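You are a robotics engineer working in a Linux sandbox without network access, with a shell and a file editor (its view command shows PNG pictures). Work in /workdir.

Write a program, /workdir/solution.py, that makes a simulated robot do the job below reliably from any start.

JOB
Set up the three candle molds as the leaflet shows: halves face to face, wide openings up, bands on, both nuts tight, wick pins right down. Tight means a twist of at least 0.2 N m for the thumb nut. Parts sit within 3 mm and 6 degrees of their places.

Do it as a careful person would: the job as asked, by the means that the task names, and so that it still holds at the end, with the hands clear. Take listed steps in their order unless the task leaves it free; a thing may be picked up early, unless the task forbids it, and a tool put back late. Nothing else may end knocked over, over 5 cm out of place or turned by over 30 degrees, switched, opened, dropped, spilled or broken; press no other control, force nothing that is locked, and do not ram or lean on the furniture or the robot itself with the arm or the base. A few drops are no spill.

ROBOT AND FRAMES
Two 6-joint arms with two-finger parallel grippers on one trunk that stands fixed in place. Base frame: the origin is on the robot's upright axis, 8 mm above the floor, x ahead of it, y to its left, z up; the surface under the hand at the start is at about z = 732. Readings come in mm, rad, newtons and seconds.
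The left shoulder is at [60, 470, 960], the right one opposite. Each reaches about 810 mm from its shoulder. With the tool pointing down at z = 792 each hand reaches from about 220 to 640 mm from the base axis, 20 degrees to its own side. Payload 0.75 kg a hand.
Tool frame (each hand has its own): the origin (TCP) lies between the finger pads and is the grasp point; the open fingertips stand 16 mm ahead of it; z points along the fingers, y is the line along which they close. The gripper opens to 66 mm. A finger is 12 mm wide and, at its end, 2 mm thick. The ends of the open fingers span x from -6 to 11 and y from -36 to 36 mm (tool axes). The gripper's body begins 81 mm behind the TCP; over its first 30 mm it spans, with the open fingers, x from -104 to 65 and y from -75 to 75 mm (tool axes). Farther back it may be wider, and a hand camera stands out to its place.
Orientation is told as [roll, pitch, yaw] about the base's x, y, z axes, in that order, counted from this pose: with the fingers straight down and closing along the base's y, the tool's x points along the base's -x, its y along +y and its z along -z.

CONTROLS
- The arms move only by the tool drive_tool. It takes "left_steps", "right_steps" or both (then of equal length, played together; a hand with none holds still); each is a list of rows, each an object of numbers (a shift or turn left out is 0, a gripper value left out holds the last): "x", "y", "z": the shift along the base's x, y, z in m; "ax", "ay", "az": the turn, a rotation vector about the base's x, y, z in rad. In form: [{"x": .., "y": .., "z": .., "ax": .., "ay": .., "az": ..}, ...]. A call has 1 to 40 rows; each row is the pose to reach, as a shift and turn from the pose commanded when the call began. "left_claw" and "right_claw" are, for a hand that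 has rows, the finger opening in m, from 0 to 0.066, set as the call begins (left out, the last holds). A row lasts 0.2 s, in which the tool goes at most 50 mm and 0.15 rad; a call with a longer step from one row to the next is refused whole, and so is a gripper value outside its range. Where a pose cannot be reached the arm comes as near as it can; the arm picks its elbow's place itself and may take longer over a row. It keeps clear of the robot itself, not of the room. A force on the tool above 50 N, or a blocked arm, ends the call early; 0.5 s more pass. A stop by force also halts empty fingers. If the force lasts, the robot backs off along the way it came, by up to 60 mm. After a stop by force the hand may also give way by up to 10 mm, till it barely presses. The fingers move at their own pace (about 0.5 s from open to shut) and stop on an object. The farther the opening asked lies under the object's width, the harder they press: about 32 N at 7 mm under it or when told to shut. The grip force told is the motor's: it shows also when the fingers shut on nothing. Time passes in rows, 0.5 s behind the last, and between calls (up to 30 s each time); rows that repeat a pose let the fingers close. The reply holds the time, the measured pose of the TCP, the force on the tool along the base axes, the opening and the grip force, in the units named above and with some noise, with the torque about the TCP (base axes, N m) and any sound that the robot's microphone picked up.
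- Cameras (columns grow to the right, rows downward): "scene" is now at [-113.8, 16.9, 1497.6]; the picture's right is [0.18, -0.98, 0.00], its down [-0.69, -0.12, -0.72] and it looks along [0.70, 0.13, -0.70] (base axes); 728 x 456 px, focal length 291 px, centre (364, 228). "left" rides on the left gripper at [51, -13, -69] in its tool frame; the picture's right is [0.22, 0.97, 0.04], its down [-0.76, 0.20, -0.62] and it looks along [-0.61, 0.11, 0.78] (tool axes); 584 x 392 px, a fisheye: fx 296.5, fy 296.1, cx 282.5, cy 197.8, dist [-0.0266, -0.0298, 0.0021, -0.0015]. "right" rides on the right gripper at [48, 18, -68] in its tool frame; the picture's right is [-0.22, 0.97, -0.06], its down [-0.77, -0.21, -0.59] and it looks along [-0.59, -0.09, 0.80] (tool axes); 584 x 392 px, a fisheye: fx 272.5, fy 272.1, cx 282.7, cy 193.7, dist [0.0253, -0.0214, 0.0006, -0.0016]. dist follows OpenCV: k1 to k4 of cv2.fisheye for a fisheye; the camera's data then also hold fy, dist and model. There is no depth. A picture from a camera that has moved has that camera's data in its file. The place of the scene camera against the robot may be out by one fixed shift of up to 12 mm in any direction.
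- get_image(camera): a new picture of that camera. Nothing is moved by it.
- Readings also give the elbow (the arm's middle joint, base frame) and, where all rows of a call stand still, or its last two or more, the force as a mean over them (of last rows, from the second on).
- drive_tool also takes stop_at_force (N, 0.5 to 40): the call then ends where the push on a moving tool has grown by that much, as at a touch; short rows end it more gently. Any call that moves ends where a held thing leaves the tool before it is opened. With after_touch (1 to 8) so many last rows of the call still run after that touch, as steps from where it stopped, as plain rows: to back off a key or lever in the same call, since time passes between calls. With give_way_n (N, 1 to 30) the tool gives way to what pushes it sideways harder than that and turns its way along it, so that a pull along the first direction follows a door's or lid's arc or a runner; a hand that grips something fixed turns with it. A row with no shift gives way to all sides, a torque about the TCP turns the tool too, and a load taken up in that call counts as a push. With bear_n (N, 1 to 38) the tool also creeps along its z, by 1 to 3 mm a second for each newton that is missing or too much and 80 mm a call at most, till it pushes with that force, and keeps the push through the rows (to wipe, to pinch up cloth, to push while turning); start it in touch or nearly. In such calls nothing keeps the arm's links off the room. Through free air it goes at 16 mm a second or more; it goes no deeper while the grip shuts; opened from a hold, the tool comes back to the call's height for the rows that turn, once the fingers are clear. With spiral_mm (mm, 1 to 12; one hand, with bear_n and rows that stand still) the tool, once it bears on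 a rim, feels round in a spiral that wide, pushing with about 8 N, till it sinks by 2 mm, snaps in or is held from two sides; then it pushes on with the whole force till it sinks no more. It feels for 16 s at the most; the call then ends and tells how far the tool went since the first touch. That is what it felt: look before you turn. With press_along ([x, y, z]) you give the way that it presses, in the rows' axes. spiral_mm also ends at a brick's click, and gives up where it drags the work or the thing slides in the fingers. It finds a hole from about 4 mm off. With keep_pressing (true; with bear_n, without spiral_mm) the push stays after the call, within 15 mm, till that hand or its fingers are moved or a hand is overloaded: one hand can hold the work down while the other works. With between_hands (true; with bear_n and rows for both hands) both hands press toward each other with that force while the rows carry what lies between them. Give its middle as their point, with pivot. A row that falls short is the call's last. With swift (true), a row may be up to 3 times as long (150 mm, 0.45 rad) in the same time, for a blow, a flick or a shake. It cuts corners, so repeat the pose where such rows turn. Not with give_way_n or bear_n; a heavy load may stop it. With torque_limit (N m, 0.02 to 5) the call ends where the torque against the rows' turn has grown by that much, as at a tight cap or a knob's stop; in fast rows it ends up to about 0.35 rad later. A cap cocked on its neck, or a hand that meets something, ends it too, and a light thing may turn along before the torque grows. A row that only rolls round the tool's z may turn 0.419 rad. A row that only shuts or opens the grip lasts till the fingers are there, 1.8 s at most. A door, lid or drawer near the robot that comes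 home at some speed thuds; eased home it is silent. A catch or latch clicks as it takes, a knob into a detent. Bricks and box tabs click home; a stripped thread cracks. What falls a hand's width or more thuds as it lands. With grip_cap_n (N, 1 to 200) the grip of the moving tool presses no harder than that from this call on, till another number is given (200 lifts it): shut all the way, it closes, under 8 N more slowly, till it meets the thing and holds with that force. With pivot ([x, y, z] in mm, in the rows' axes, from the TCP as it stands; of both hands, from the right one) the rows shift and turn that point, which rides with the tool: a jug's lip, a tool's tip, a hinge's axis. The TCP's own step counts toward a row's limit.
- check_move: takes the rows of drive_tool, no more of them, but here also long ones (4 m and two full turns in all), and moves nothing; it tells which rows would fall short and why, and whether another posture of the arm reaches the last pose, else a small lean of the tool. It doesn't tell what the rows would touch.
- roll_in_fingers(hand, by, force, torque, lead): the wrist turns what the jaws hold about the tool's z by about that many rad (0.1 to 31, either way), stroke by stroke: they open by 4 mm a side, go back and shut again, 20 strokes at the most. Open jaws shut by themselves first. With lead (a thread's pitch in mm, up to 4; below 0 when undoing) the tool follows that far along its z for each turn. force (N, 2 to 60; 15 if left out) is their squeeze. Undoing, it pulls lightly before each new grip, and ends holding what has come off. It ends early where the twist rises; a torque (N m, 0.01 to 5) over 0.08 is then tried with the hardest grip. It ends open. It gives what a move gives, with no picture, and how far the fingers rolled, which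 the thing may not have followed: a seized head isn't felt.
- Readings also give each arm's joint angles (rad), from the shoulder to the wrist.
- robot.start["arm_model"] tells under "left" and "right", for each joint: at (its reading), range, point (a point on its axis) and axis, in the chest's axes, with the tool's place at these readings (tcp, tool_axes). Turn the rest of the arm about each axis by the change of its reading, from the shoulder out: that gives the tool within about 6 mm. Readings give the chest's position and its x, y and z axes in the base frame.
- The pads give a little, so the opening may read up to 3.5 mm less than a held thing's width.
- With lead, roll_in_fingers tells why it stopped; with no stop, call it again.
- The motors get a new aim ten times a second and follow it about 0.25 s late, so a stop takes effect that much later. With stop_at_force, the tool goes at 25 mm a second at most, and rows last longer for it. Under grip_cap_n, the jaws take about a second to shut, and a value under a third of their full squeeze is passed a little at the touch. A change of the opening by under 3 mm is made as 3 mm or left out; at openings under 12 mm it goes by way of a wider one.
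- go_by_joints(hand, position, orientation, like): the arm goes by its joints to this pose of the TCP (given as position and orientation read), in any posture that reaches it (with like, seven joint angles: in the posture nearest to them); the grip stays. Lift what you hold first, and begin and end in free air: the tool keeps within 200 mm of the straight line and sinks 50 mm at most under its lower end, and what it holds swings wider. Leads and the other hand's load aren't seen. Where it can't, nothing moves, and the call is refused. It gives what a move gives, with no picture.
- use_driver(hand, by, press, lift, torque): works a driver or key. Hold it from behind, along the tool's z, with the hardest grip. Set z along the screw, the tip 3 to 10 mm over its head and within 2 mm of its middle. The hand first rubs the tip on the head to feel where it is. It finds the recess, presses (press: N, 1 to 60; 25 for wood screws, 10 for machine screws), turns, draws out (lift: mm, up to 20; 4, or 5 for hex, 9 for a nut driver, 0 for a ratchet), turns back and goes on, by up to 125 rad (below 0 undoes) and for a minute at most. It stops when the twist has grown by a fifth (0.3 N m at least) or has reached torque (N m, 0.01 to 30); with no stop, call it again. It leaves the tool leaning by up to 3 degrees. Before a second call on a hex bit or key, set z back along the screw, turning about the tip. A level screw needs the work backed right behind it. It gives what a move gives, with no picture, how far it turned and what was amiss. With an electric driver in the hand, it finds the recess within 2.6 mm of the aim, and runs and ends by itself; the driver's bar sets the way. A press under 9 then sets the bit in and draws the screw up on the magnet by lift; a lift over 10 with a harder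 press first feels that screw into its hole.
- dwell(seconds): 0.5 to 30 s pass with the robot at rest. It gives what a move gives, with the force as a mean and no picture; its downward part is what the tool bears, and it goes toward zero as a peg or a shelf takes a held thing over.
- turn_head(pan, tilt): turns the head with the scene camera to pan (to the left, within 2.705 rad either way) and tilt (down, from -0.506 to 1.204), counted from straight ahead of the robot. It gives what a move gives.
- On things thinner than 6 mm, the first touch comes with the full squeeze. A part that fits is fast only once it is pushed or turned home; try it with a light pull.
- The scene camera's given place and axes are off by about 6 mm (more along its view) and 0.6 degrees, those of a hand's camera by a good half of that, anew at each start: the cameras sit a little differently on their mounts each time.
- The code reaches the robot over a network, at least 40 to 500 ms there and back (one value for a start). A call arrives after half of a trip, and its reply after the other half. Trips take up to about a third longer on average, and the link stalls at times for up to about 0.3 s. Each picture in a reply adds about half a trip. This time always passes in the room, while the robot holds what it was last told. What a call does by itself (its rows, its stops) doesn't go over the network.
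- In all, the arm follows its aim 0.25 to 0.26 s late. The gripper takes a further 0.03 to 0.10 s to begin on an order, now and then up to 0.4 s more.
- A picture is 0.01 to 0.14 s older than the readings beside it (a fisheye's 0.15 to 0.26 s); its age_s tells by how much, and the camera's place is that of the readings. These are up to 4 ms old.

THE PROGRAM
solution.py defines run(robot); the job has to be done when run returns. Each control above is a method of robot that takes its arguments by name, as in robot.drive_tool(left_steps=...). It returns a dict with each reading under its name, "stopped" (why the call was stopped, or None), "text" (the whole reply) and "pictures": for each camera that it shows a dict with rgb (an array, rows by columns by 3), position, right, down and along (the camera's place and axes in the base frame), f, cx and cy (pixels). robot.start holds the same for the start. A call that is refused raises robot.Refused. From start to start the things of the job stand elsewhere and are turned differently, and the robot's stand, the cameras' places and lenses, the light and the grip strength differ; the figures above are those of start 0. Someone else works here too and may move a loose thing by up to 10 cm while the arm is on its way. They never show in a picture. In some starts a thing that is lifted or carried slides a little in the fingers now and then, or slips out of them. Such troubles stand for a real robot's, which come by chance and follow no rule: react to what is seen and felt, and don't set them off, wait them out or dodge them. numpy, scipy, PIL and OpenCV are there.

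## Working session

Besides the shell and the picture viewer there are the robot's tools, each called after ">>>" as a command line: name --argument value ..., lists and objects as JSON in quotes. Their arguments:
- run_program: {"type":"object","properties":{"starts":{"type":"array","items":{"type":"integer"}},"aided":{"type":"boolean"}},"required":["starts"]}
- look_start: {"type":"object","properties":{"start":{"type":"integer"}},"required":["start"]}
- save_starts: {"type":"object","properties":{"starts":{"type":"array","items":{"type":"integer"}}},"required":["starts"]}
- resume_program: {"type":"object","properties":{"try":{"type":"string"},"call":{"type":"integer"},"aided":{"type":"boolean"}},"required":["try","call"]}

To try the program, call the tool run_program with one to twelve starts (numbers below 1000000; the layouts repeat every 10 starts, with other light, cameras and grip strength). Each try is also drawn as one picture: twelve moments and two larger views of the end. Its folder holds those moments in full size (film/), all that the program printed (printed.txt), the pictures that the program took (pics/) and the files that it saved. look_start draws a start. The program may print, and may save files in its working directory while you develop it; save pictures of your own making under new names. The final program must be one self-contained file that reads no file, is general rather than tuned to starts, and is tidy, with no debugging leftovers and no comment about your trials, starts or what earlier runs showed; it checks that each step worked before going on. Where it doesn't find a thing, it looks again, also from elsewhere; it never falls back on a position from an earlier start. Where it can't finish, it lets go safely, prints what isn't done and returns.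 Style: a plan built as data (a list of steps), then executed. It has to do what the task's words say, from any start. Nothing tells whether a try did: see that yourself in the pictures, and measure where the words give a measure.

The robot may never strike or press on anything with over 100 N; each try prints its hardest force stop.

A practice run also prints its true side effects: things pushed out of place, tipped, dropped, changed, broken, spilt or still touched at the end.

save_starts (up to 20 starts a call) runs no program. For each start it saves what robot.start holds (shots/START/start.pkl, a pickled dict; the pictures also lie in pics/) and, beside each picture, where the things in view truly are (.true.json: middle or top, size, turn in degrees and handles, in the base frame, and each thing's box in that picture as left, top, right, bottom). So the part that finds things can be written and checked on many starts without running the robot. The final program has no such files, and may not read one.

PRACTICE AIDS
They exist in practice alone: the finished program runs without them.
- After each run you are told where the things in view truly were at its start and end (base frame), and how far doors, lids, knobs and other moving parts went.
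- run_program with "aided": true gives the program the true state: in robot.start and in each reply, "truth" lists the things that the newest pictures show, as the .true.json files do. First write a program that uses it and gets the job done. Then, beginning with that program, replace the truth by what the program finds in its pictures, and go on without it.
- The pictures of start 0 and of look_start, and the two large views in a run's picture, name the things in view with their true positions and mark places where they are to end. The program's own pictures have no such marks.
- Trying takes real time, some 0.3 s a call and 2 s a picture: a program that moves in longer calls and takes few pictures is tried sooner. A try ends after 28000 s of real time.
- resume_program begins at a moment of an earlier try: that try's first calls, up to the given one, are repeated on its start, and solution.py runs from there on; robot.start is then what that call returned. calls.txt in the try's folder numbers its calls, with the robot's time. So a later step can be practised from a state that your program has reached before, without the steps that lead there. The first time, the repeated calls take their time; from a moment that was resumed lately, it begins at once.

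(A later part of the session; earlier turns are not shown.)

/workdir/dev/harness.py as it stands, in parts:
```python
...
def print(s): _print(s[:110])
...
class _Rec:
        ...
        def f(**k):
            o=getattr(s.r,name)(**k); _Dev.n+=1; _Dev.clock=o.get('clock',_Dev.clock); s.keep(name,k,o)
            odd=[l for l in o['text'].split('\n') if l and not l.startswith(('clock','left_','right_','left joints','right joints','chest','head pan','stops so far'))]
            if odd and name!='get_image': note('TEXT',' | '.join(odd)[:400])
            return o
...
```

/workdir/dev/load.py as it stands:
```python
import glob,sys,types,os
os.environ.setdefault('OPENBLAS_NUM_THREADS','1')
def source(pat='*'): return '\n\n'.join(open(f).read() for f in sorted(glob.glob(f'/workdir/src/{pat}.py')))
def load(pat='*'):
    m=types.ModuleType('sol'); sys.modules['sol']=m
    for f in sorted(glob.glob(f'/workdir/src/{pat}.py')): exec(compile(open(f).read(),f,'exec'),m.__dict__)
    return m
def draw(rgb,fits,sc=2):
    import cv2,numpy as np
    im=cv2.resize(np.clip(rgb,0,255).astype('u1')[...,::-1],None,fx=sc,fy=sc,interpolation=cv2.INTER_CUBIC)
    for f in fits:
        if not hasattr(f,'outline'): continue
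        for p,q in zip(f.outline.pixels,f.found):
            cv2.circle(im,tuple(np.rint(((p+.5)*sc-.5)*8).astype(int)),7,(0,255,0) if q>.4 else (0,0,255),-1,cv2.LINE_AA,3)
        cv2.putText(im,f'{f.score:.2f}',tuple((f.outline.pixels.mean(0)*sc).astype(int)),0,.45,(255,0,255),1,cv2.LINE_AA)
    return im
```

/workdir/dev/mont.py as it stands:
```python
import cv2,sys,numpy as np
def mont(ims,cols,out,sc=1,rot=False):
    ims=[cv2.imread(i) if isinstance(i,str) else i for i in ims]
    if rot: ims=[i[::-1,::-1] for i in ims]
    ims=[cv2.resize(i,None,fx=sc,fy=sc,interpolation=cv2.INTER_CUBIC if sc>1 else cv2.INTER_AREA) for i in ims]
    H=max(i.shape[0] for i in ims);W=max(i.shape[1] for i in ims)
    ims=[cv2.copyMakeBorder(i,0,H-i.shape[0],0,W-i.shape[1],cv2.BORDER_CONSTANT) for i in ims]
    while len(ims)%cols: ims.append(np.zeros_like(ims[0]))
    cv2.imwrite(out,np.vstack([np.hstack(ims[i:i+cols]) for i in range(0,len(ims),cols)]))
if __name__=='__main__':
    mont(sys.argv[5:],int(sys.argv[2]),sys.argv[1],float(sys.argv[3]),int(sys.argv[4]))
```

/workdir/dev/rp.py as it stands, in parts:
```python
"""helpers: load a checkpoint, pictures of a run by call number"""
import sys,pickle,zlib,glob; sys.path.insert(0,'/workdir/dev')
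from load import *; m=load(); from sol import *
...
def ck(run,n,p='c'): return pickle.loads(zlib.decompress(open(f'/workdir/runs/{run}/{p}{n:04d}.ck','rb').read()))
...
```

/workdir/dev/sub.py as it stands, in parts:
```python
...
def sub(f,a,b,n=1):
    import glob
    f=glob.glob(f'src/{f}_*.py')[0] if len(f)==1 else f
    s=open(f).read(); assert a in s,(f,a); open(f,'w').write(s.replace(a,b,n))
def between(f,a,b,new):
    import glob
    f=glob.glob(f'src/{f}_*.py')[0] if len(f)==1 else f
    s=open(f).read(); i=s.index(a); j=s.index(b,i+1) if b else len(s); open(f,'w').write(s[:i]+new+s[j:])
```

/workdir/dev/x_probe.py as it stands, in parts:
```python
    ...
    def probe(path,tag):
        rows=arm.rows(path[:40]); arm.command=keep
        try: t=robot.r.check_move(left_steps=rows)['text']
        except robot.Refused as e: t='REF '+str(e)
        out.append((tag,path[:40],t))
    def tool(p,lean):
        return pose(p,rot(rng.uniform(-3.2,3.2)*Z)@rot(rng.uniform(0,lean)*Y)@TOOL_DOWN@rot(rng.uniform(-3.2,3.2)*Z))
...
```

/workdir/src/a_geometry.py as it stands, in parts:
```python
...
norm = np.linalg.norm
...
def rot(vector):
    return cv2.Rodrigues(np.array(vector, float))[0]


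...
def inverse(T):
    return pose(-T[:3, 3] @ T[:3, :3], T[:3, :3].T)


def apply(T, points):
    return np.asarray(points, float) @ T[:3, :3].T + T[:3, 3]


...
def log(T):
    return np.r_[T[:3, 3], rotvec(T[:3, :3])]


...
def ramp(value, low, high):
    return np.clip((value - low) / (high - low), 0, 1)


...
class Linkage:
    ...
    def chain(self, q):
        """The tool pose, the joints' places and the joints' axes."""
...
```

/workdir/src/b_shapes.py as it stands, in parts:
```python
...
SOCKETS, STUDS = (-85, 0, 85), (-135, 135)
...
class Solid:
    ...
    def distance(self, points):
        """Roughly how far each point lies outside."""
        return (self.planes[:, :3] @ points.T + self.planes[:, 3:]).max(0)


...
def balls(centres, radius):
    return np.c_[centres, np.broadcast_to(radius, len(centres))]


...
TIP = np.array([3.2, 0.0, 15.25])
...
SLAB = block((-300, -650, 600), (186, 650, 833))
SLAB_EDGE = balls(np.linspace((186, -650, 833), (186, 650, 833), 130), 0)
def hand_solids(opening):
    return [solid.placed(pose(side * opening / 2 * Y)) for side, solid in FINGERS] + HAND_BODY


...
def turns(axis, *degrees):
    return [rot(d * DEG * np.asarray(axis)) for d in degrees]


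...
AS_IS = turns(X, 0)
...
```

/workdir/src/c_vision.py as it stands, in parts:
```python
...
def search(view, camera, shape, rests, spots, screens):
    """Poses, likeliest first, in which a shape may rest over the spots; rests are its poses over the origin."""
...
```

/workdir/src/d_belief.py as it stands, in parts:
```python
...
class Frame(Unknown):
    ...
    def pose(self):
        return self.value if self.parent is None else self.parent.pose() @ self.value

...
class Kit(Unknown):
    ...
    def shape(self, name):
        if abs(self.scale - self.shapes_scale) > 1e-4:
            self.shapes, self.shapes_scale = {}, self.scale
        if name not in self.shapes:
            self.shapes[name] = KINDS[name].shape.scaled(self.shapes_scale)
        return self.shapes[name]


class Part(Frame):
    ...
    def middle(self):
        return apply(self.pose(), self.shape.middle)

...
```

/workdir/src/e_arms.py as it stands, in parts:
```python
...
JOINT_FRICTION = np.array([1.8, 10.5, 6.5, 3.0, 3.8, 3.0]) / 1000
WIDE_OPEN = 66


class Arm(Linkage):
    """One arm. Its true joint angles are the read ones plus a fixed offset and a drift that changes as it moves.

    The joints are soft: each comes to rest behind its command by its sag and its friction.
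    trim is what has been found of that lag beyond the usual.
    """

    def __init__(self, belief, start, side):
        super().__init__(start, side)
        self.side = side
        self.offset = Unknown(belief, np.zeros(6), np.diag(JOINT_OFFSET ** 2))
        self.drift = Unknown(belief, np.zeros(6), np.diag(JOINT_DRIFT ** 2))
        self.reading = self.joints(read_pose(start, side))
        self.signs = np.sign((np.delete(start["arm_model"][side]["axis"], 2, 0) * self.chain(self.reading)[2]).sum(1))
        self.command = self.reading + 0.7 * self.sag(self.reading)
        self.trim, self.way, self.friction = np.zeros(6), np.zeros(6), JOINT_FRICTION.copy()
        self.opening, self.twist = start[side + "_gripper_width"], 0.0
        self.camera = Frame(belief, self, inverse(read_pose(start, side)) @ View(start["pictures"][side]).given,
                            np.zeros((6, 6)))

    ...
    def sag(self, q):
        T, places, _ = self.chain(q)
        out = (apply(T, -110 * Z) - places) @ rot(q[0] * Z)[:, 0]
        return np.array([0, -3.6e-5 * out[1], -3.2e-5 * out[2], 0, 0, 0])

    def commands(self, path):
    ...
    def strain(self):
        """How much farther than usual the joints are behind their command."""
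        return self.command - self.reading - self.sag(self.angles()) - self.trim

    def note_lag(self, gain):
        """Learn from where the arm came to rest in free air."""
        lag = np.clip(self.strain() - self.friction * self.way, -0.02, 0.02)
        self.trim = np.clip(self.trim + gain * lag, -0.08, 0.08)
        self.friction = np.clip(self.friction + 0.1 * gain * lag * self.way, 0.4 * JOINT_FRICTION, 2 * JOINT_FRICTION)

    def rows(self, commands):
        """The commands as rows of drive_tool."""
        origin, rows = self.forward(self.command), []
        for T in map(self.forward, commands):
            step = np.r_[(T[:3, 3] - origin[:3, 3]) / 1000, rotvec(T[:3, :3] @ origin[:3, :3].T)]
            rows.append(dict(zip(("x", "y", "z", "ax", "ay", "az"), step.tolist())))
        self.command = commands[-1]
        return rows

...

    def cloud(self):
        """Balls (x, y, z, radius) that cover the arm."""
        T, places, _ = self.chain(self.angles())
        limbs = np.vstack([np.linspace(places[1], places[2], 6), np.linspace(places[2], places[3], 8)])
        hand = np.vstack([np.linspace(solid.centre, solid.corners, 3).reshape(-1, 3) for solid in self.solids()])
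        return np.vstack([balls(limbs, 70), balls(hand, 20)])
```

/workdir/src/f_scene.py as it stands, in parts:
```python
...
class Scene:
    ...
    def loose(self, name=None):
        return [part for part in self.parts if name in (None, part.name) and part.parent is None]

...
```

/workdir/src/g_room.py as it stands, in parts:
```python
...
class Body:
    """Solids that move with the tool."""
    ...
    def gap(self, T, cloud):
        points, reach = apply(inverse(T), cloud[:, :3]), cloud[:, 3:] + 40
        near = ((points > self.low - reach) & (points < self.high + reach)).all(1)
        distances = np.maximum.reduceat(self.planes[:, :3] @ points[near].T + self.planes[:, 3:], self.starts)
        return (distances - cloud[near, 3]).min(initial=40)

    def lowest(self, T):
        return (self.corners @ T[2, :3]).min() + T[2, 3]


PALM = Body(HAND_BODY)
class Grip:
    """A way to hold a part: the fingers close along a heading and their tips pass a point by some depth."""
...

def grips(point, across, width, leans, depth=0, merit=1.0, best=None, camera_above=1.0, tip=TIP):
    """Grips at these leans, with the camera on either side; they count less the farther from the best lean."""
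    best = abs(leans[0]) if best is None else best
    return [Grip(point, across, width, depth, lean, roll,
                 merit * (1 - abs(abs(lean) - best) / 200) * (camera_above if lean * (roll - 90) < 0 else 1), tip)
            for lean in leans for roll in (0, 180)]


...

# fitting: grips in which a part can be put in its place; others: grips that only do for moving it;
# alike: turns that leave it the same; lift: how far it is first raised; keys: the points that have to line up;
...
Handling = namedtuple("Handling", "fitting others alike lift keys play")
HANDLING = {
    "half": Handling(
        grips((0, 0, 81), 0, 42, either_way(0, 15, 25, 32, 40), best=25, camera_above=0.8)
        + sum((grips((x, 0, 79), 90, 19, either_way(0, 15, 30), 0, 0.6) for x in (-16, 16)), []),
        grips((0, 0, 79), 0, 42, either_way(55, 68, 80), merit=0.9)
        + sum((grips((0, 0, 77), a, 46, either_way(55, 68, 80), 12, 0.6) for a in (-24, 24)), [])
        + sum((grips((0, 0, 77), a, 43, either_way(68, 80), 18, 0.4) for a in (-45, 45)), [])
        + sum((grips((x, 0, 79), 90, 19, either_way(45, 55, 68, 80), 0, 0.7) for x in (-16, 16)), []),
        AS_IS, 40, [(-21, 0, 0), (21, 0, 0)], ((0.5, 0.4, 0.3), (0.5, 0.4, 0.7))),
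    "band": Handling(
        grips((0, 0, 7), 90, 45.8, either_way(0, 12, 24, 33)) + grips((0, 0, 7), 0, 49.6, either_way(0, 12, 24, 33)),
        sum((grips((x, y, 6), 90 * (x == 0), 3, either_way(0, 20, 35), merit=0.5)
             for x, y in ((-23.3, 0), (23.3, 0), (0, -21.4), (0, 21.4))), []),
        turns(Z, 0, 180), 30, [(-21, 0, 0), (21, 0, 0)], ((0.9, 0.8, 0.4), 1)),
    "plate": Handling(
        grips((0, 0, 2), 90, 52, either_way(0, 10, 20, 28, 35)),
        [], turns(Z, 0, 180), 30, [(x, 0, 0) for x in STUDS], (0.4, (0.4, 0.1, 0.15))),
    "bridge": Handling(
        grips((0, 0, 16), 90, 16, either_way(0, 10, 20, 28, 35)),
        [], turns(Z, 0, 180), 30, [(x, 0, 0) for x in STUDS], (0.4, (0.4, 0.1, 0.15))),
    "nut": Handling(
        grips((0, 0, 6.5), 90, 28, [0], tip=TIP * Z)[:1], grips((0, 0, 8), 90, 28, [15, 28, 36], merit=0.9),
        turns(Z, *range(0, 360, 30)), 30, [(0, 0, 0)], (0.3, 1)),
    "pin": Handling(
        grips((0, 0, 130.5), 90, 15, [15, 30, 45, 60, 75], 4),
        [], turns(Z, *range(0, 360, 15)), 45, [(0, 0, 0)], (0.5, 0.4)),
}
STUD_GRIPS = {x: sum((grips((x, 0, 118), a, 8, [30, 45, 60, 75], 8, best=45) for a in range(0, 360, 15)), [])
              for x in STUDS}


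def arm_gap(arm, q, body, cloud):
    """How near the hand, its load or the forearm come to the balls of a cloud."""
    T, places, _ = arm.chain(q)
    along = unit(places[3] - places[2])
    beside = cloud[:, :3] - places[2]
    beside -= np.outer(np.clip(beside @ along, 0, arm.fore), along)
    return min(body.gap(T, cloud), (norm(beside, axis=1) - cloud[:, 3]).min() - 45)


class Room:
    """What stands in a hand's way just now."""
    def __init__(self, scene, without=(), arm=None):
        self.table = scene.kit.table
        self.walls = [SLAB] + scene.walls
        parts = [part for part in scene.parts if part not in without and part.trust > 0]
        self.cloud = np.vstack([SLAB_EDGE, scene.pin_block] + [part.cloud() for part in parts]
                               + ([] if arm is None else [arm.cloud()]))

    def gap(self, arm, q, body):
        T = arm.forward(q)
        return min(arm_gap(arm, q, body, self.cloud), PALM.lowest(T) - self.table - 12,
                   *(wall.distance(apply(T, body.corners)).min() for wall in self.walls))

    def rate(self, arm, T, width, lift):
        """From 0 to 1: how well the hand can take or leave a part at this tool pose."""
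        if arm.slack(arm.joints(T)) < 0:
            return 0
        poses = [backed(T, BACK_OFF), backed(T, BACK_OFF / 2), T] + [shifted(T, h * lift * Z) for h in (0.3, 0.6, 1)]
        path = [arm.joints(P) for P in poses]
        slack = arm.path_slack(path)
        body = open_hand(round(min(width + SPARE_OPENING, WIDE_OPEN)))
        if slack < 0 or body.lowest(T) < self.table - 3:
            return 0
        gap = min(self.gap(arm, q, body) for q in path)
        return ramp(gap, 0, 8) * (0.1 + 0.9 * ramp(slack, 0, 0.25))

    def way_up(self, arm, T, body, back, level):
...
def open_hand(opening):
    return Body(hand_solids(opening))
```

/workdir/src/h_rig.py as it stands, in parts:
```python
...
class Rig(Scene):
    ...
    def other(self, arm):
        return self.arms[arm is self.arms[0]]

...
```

```bash
cd /workdir && cat > /tmp/a.py <<'E'
import sys; sys.path.insert(0,'/workdir/dev')
from rp import *
import re
P=pickle.load(open('runs/022_start0/probe.pkl','rb')); j=ck('022_start0',0); arm=j.arms[0]
seen=set()
for tag,path,t in P:
    k=re.sub(r'[\d.,]+ ?','',t)[:70]
    if k not in seen: seen.add(k); print(tag,len(path),t[:330].replace('\n',' | '))
E
python3 /tmp/a.py | head -12
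```

```text
self 28 left hand would fall short: row 27, 28 (row 27: joint 6 at its end (1 is at the shoulder); short by 3.0 mm and 0.995 rad; another posture of the arm reaches the last pose)
self 4 every row is in reach
self 40 left hand would fall short: row 23, 24, 25, 26, 27, 28, 29, 30, 31, 32, 33, 34, 35, 36, 37, 38, 39, 40 (row 23: the arm would meet the robot's body; short by 8.0 mm and 0.175 rad; no clear posture reaches the last pose from here; it does with the tool turned by [-0.262, 0.454, -0.052] rad about the base axes)
slab 39 left hand would fall short: row 20, 35, 36, 37, 38, 39 (row 20: the arm can't take that pose from this posture; short by 3.0 mm and 1.274 rad; no clear posture reaches the last pose from here; it does with the tool turned by [-0.209, 0.087, -0.14] rad about the base axes)
```

```bash
cd /workdir && cat > /tmp/a.py <<'E'
import sys; sys.path.insert(0,'/workdir/dev')
from rp import *
import re
P=pickle.load(open('runs/022_start0/probe.pkl','rb')); j=ck('022_start0',0); arm=j.arms[0]
good={'self':[],'slab':[]}; bad={'self':[],'slab':[]}; other=[]
for tag,path,t in P:
    m=re.search(r'\(row (\d+): ([^;]*);',t)
    n=int(m[1])-1 if m else len(path)
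    good[tag]+=path[:n]
    if m and 'meet' in m[2]: bad[tag].append(path[n])
    elif m: other.append((m[2],path[n].round(2),path[n-1].round(2)))
print(len(other),*other[:8],sep='\n')
body=open_hand(66)
def feats(q):
    T,pl,_=arm.chain(q)
    B=Body(hand_solids(66))
    def g(pts):
        p=apply(inverse(T),pts); return np.maximum.reduceat(B.planes[:,:3]@p.T+B.planes[:,3:],B.starts).min()
    return q[2],g(np.linspace(pl[1],pl[1]-120*Z,5)),g(np.linspace(pl[1],pl[2],8)),min(g(SLAB_EDGE[:,:3]),SLAB.distance(apply(T,B.corners)).min())
for tag in good:
    F=np.array([feats(q) for q in bad[tag]]); print(tag,len(F)); 
    if tag=='self': print(F[np.argsort(F[:,0])].round(2).T)
    else: print(np.sort(F[:,3]).round()[::-1][:40]); print(F[F[:,3]>5].round(1))
    G=np.array([feats(q) for q in good[tag][::2]]); print('good pct',np.percentile(G,[0,1,5,50,95,99,100],axis=0).round(2).T)
E
python3 /tmp/a.py
```

```text
33
('joint 6 at its end (1 is at the shoulder)', array([ 0.99, -0.33,  2.5 , -0.49,  0.92, -1.95]), array([ 0.96, -0.34,  2.48, -0.47,  0.95, -1.88]))
('joint 6 at its end (1 is at the shoulder)', array([-0.6 , -0.86,  2.81,  1.08,  0.66,  1.96]), array([-0.57, -0.85,  2.78,  1.04,  0.69,  1.89]))
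('joint 6 at its end (1 is at the shoulder)', array([-1.15, -1.28,  2.71,  0.6 ,  0.88,  1.93]), array([-1.1 , -1.25,  2.68,  0.57,  0.91,  1.86]))
('joint 6 at its end (1 is at the shoulder)', array([ 0.78, -0.16,  2.24, -0.37,  1.48, -2.28]), array([ 0.76, -0.17,  2.24, -0.36,  1.49, -2.18]))
('joint 6 at its end (1 is at the shoulder)', array([-0.24, -0.6 ,  2.29,  0.29,  1.03,  2.89]), array([-0.23, -0.59,  2.28,  0.28,  1.05,  2.78]))
('joint 6 at its end (1 is at the shoulder)', array([-0.5 , -0.86,  2.71,  0.47,  0.69,  2.4 ]), array([-0.47, -0.84,  2.68,  0.45,  0.73,  2.31]))
('joint 6 at its end (1 is at the shoulder)', array([ 1.23, -0.5 ,  2.56, -0.53,  1.36, -1.81]), array([ 1.19, -0.5 ,  2.54, -0.51,  1.37, -1.74]))
('joint 6 at its end (1 is at the shoulder)', array([ 0.81, -0.52,  2.66, -0.94,  1.3 , -1.98]), array([ 0.79, -0.52,  2.63, -0.91,  1.3 , -1.9 ]))
self 7
[[  2.49   2.6    2.64   2.64   2.73   2.74   2.98]
 [ 51.57  56.19  60.06  37.01  37.13  32.66  38.46]
 [ 38.83  44.95  60.06  37.01  37.13  32.66  36.88]
 [114.51 115.8   33.92  34.45  62.42  83.95  56.29]]
good pct [[  1.6    1.76   1.96   2.17   2.58   2.77   2.93]
 [ 28.27  51.72  75.13 135.96 176.69 196.94 206.08]
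 [ 28.27  48.33  69.22 123.01 165.21 180.76 199.34]
 [ 29.34  43.81  61.76 111.53 185.9  193.85 198.08]]
slab 58
[ 1.  0.  0. -0. -0. -1. -1. -2. -2. -2. -3. -3. -3. -3. -4. -4. -5. -5. -5. -5. -5. -5. -6. -6. -6. -6. -6. -6. -6. -7. -7. -7. -8. -8. -8. -8. -9. -9. -9. -9.]
[]
good pct [[  0.9    1.06   1.26   1.97   2.4    2.62   2.96]
 [ 44.72 105.64 138.08 211.13 363.2  393.15 447.35]
 [ 47.02  88.54 128.73 172.02 221.91 230.38 233.95]
 [-16.1   -6.13   4.5   84.81 185.77 193.8  208.66]]
```

```bash
cd /workdir && cat > /tmp/b.py <<'E'
import sys; sys.path.insert(0,'/workdir/dev')
from rp import *
run,n='021_start26',326
fs=[int(f[-7:-3]) for f in sorted(glob.glob(f'/workdir/runs/{run}/l*.ck'))]; n=max(x for x in fs if x<=n); print(n)
j=ck(run,n,'l'); p=j.loose('half')[0]; arm=j.arms[0]
print([q.middle().round() for q in j.loose('pin')],p.middle())
for wo in ([p],[p]+j.loose('pin')):
  room=Room(j,wo)
  for lean in (30,35,40,45,55,68,80):
    row=''
    for a in range(0,181,10):
        r=[room.rate(arm,g.tool(p.pose(),1),25,30) for g in grips((-14,0,79),a,19,[lean,-lean])]
        row+=f'{int(max(r)*9.99) if max(r)>0 else "."} '
    print(lean,row)
E
python3 /tmp/b.py; python3 dev/mont.py v/a.jpg 2 0.6 0 runs/021_start26/o0325.jpg runs/021_start26/o0007.jpg
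```

```text
326
[array([630., 479., 827.]), array([634., 422., 827.]), array([643., 359., 826.])] [761.07 311.08 792.42]
30 . . . . . . . . . . 2 . . . . . . . . 
35 . . . . . . . . . . 3 1 . . . . . . . 
40 . . . . . . . . . . . . . . . . . . . 
45 . . . . . . . . . . . . . 1 . . . . . 
55 . . . . . . . . . . . . . 3 . . . . . 
68 . . . . . . . . . . . . . 3 . . . . . 
80 . . . . . . . . . . . . . 1 . . . . . 
30 . . . . . . . . 3 . 2 . . . . . . . . 
35 . . . . . . 3 6 6 7 7 5 . . . . . . . 
40 . . . . . . 6 8 9 9 9 8 5 . . . . . . 
45 . . . . . 3 7 9 9 8 9 9 7 2 . . . . . 
55 . . . . . 5 9 9 2 . 4 9 8 4 . . . . . 
68 . . . . . 5 8 9 6 . 7 9 7 3 . . . . . 
80 . . . . . 0 . . . . . 7 5 1 . . . . . [ WARN:0@0.006] global loadsave.cpp:275 findDecoder imread_('runs/021_start26/o0325.jpg'): can't open/read file: check file path/integrity
Traceback (most recent call last):
  File "/workdir/dev/mont.py", line 11, in <module>
    mont(sys.argv[5:],int(sys.argv[2]),sys.argv[1],float(sys.argv[3]),int(sys.argv[4]))
    ~~~~^^^^^^^^^^^^^^^^^^^^^^^^^^^^^^^^^^^^^^^^^^^^^^^^^^^^^^^^^^^^^^^^^^^^^^^^^^^^^^^
  File "/workdir/dev/mont.py", line 5, in mont
    ims=[cv2.resize(i,None,fx=sc,fy=sc,interpolation=cv2.INTER_CUBIC if sc>1 else cv2.INTER_AREA) for i in ims]
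         ~~~~~~~~~~^^^^^^^^^^^^^^^^^^^^^^^^^^^^^^^^^^^^^^^^^^^^^^^^^^^^^^^^^^^^^^^^^^^^^^^^^^^^^^
cv2.error: OpenCV(4.12.0) /io/opencv/modules/imgproc/src/resize.cpp:4208: error: (-215:Assertion failed) !ssize.empty() in function 'resize'
```

```bash
cd /workdir && ls runs/021_start22/o03[0-3]*.jpg runs/013_start0/o03[5-9]*.jpg | xargs -n1 basename | tr '\n' ' '; python3 dev/mont.py v/a.jpg 3 0.5 0 runs/021_start22/o0299.jpg runs/021_start22/o0308.jpg $(ls runs/013_start0/o038[0-3].jpg | head -1)
```

```text
o0353.jpg o0356.jpg o0358.jpg o0364.jpg o0366.jpg o0368.jpg o0378.jpg o0381.jpg o0383.jpg o0388.jpg o0390.jpg o0393.jpg o0396.jpg o0398.jpg o0301.jpg o0303.jpg o0308.jpg o0310.jpg o0317.jpg o0321.jpg o0324.jpg o0328.jpg o0330.jpg o0332.jpg o0334.jpg o0337.jpg o0339.jpg 
```

View /workdir/v/a.jpg

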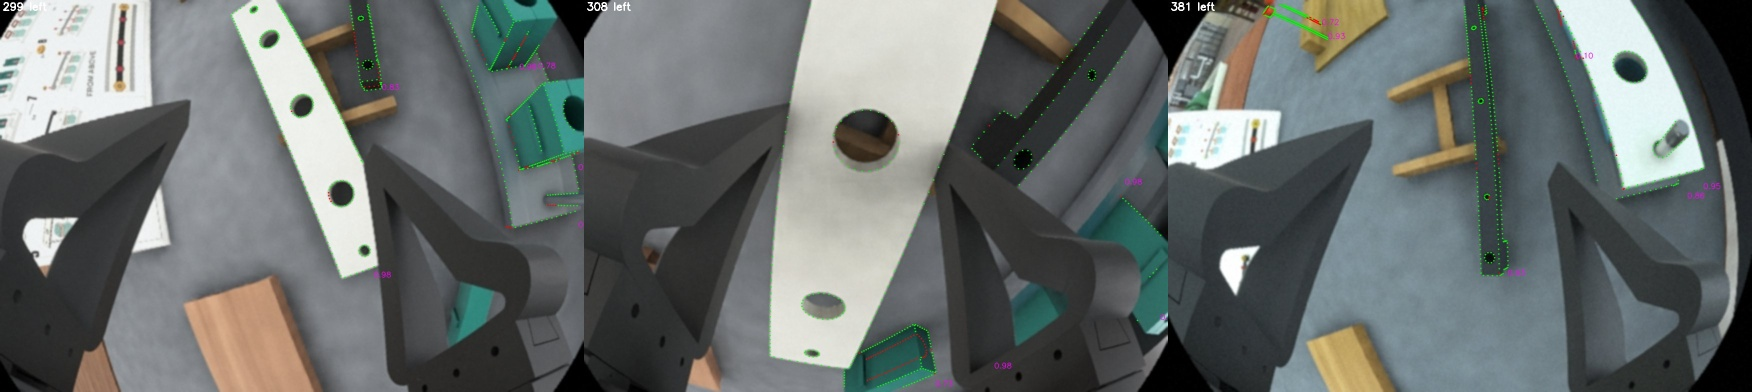

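```bash
cd /workdir && cp -r src old/src_ctx4 && cat dev/sub.py && cat > /tmp/e.py <<'E'
import sys; sys.path.insert(0,'/workdir/dev')
from sub import *
# ---- arms
sub('e','''    trim is what has been found of that lag beyond the usual.
''','''    trim is what has been found of that lag beyond the usual; load (N) is the weight that the hand bears.
''')
sub('e','''        self.command = self.reading + 0.7 * self.sag(self.reading)
        self.trim, self.way, self.friction = np.zeros(6), np.zeros(6), JOINT_FRICTION.copy()
''','''        self.trim, self.way, self.friction, self.load = np.zeros(6), np.zeros(6), JOINT_FRICTION, 0
        self.command = self.reading + 0.7 * self.sag(self.reading)
''')
sub('e','''        out = (apply(T, -110 * Z) - places) @ rot(q[0] * Z)[:, 0]
        return np.array([0, -3.6e-5 * out[1], -3.2e-5 * out[2], 0, 0, 0])
''','''        moments = HAND_WEIGHT * (apply(T, -110 * Z) - places) + self.load * (T[:3, 3] - places)
        return -JOINT_GIVE * (moments @ rot(q[0] * Z)[:, 0])
''')
sub('e','''WIDE_OPEN = 66
''','''JOINT_GIVE = np.array([0, 7.7, 6.8, 0, 0, 0]) / 1e6
HAND_WEIGHT, WIDE_OPEN = 4.7, 66
''')
between('e','    def note_lag','    def rows','''    def note_lag(self, gain):
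        """Learn from where the arm came to rest in free air. A trim that lasts is an error in the command's record."""
        lag = self.strain() - self.friction * self.way
        self.trim = self.trim + gain * lag.clip(-0.02, 0.02)
        if gain and not self.load:
            lasting = self.trim - (1 - gain / 5) * self.trim.clip(-0.008, 0.008)
            self.trim, self.command = self.trim - lasting, self.command - lasting
            self.friction = np.clip(self.friction + 0.1 * gain * lag * self.way * (np.abs(lag).max() < 0.012),
                                    0.4 * JOINT_FRICTION, 2 * JOINT_FRICTION)

''')
sub('e','''    def cloud(self):
        """Balls (x, y, z, radius) that cover the arm."""''','''    def own_gap(self, q, body):
        """How near the hand comes to the robot itself, as the robot reckons it."""
        T, places, _ = self.chain(q - self.offset.value)
        limbs = np.vstack([np.linspace(places[1] - 120 * Z, places[1], 4), np.linspace(places[1], places[2], 8)])
        return body.gap(T, np.vstack([SLAB_EDGE, balls(limbs, 62)]))

    def cloud(self):
        """Balls (x, y, z, radius) that cover the arm."""''')
# ---- room
sub('g','''        return min(arm_gap(arm, q, body, self.cloud), PALM.lowest(T) - self.table - 12,
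''','''        return min(arm_gap(arm, q, body, self.cloud), arm.own_gap(q, body), PALM.lowest(T) - self.table - 3,
''')
sub('g','''        self.walls = [SLAB] + scene.walls
''','''        self.walls, self.snags = [SLAB] + scene.walls, scene.snags
''')
sub('g','''        return ramp(gap, 0, 8) * (0.1 + 0.9 * ramp(slack, 0, 0.25))
''','''        snags = sum(norm(log(inverse(snag) @ T) / np.repeat((20, 0.5), 3)) < 1 for snag in self.snags)
        return (ramp(gap, 0, 8) * (0.1 + 0.9 * ramp(slack, 0, 0.25)) * 0.3 ** snags
                * (0.3 + 0.7 * ramp(PALM.lowest(T) - self.table, 12, 25)))
''')
between('g','HANDLING = {','def arm_gap','''HANDLING = {
    "half": Handling(
        grips([(0, 0, 70)], [0], 42, (25, 32, 15, 40, 0), camera_above=0.8)
        + grips([(-16, 0, 70), (16, 0, 70)], [90], 19, (0, 15, 30), 0.6),
        grips([(0, 0, 72)], [0], 42, (55, 68, 80), 0.9, depth=5)
        + grips([(0, 0, 72)], [-24, 24], 46, (55, 68, 80), 0.6, depth=12)
        + grips([(0, 0, 72)], [-45, 45], 43, (68, 55, 80), 0.4, depth=18)
        + grips([(-16, 0, 72), (16, 0, 72)], [90], 19, (45, 55, 68, 80), 0.7)
        + grips([(-16, 0, 76), (16, 0, 76)], [78, 102], 20, (35, 50), 0.5)
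        + grips([(0, 0, 45), (0, 0, 15)], [0], 42, (90, 65, 120, 150), 0.4, depth=5)
        + grips([(-16, 0, 15), (16, 0, 15)], [90], 19, (90, 65, 120, 150), 0.3),
        AS_IS, 40, [(-21, 0, 0), (21, 0, 0)], ((0.5, 0.4, 0.3), (0.5, 0.4, 0.7))),
    "band": Handling(
        grips([(0, 0, 4)], [90], 45.8, (0, 12, 24, 33)) + grips([(0, 0, 4)], [0], 49.6, (0, 12, 24, 33)),
        grips([(0, -21.4, 4), (0, 21.4, 4)], [90], 3, (0, 20, 35), 0.5)
        + grips([(-23.3, 0, 4), (23.3, 0, 4)], [0], 3, (0, 20, 35), 0.5)
        + grips([(0, 0, 7)], [90], 45.8, (40, 46), 0.4) + grips([(0, 0, 7)], [0], 49.6, (40, 46), 0.4),
        turns(Z, 0, 180), 30, [(-21, 0, 0), (21, 0, 0)], ((0.9, 0.8, 0.4), 1)),
    "plate": Handling(
        grips([(0, 0, -4)], [90], 52, (0, 10, 20, 28, 35)) + grips([(0, 0, 1.5)], [90], 52, (0, 10, 20, 28, 35), 0.7),
        grips([(-45, 0, 1.5), (45, 0, 1.5)], [90], 52, (0, 20, 35), 0.2),
        turns(Z, 0, 180), 30, [(x, 0, 0) for x in STUDS], (0.4, (0.4, 0.1, 0.15))),
    "bridge": Handling(
        grips([(0, 0, 10)], [90], 16, (0, 10, 20, 28, 35)),
        grips([(-45, 0, 10), (45, 0, 10)], [90], 16, (0, 20, 35), 0.2),
        turns(Z, 0, 180), 30, [(x, 0, 0) for x in STUDS], (0.4, (0.4, 0.1, 0.15))),
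    "nut": Handling(
        grips([(0, 0, 4.5)], [90], 28, [0], tip=TIP * Z)[:1],
        grips([(0, 0, 6)], [90], 28, (15, 28, 36), 0.9, ways=[1])
        + grips([(0, 0, 8.5)], [90], 28, (45, 50, 135, 130, 180), 0.5, ways=[1]),
        turns(Z, *range(0, 360, 30)), 30, [(0, 0, 0)], (0.3, 1)),
    "pin": Handling(
        grips([(0, 0, 129)], [90], 15, (15, 30, 45, 60, 75), depth=4, ways=[1]),
        grips([(0, 0, 130)], [90], 15, (90, 115), 0.4, depth=4, ways=[1]),
        turns(Z, *range(0, 360, 15)), 45, [(0, 0, 0)], (0.5, 0.4)),
}


''')
between('g','def grips(','# fitting: grips','''def grips(points, headings, width, leans, merit=1.0, depth=0, camera_above=1.0, ways=(1, -1), tip=TIP):
    """Grips that lean either way, with the camera on either side; they count less the farther from the first lean."""
    both_ways = sorted({way * lean for lean in leans for way in ways})
    return [Grip(point, across, width, depth, lean, roll,
                 merit * (1 - abs(abs(lean) - leans[0]) / 200) * (camera_above if lean * (roll - 90) < 0 else 1), tip)
            for point, across, lean, roll in itertools.product(points, headings, both_ways, (0, 180))]


''')
E
python3 /tmp/e.py
```

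```text
import os; os.chdir('/workdir')
def sub(f,a,b,n=1):
    import glob
    f=glob.glob(f'src/{f}_*.py')[0] if len(f)==1 else f
    s=open(f).read(); assert a in s,(f,a); open(f,'w').write(s.replace(a,b,n))
def between(f,a,b,new):
    import glob
    f=glob.glob(f'src/{f}_*.py')[0] if len(f)==1 else f
    s=open(f).read(); i=s.index(a); j=s.index(b,i+1) if b else len(s); open(f,'w').write(s[:i]+new+s[j:])
```

```bash
cd /workdir && python3 - <<'E'
import cv2,glob
import numpy as np
ims=[]
for f,box in (('runs/021_start21/film/%s'%[x for x in sorted(__import__('os').listdir('runs/021_start21/film')) if x.startswith('04')][0],(150,130,500,300)),('runs/021_start24/film/08_83s.png',(400,150,640,290))):
    im=cv2.imread(f)[box[1]:box[3],box[0]:box[2]]; im=cv2.resize(im,(int(im.shape[1]*520/im.shape[0]),520),interpolation=cv2.INTER_CUBIC); ims.append(np.clip(im*1.6,0,255).astype('u1'))
cv2.imwrite('v/a.jpg',np.hstack(ims))
E
```

```text
(no output)
```

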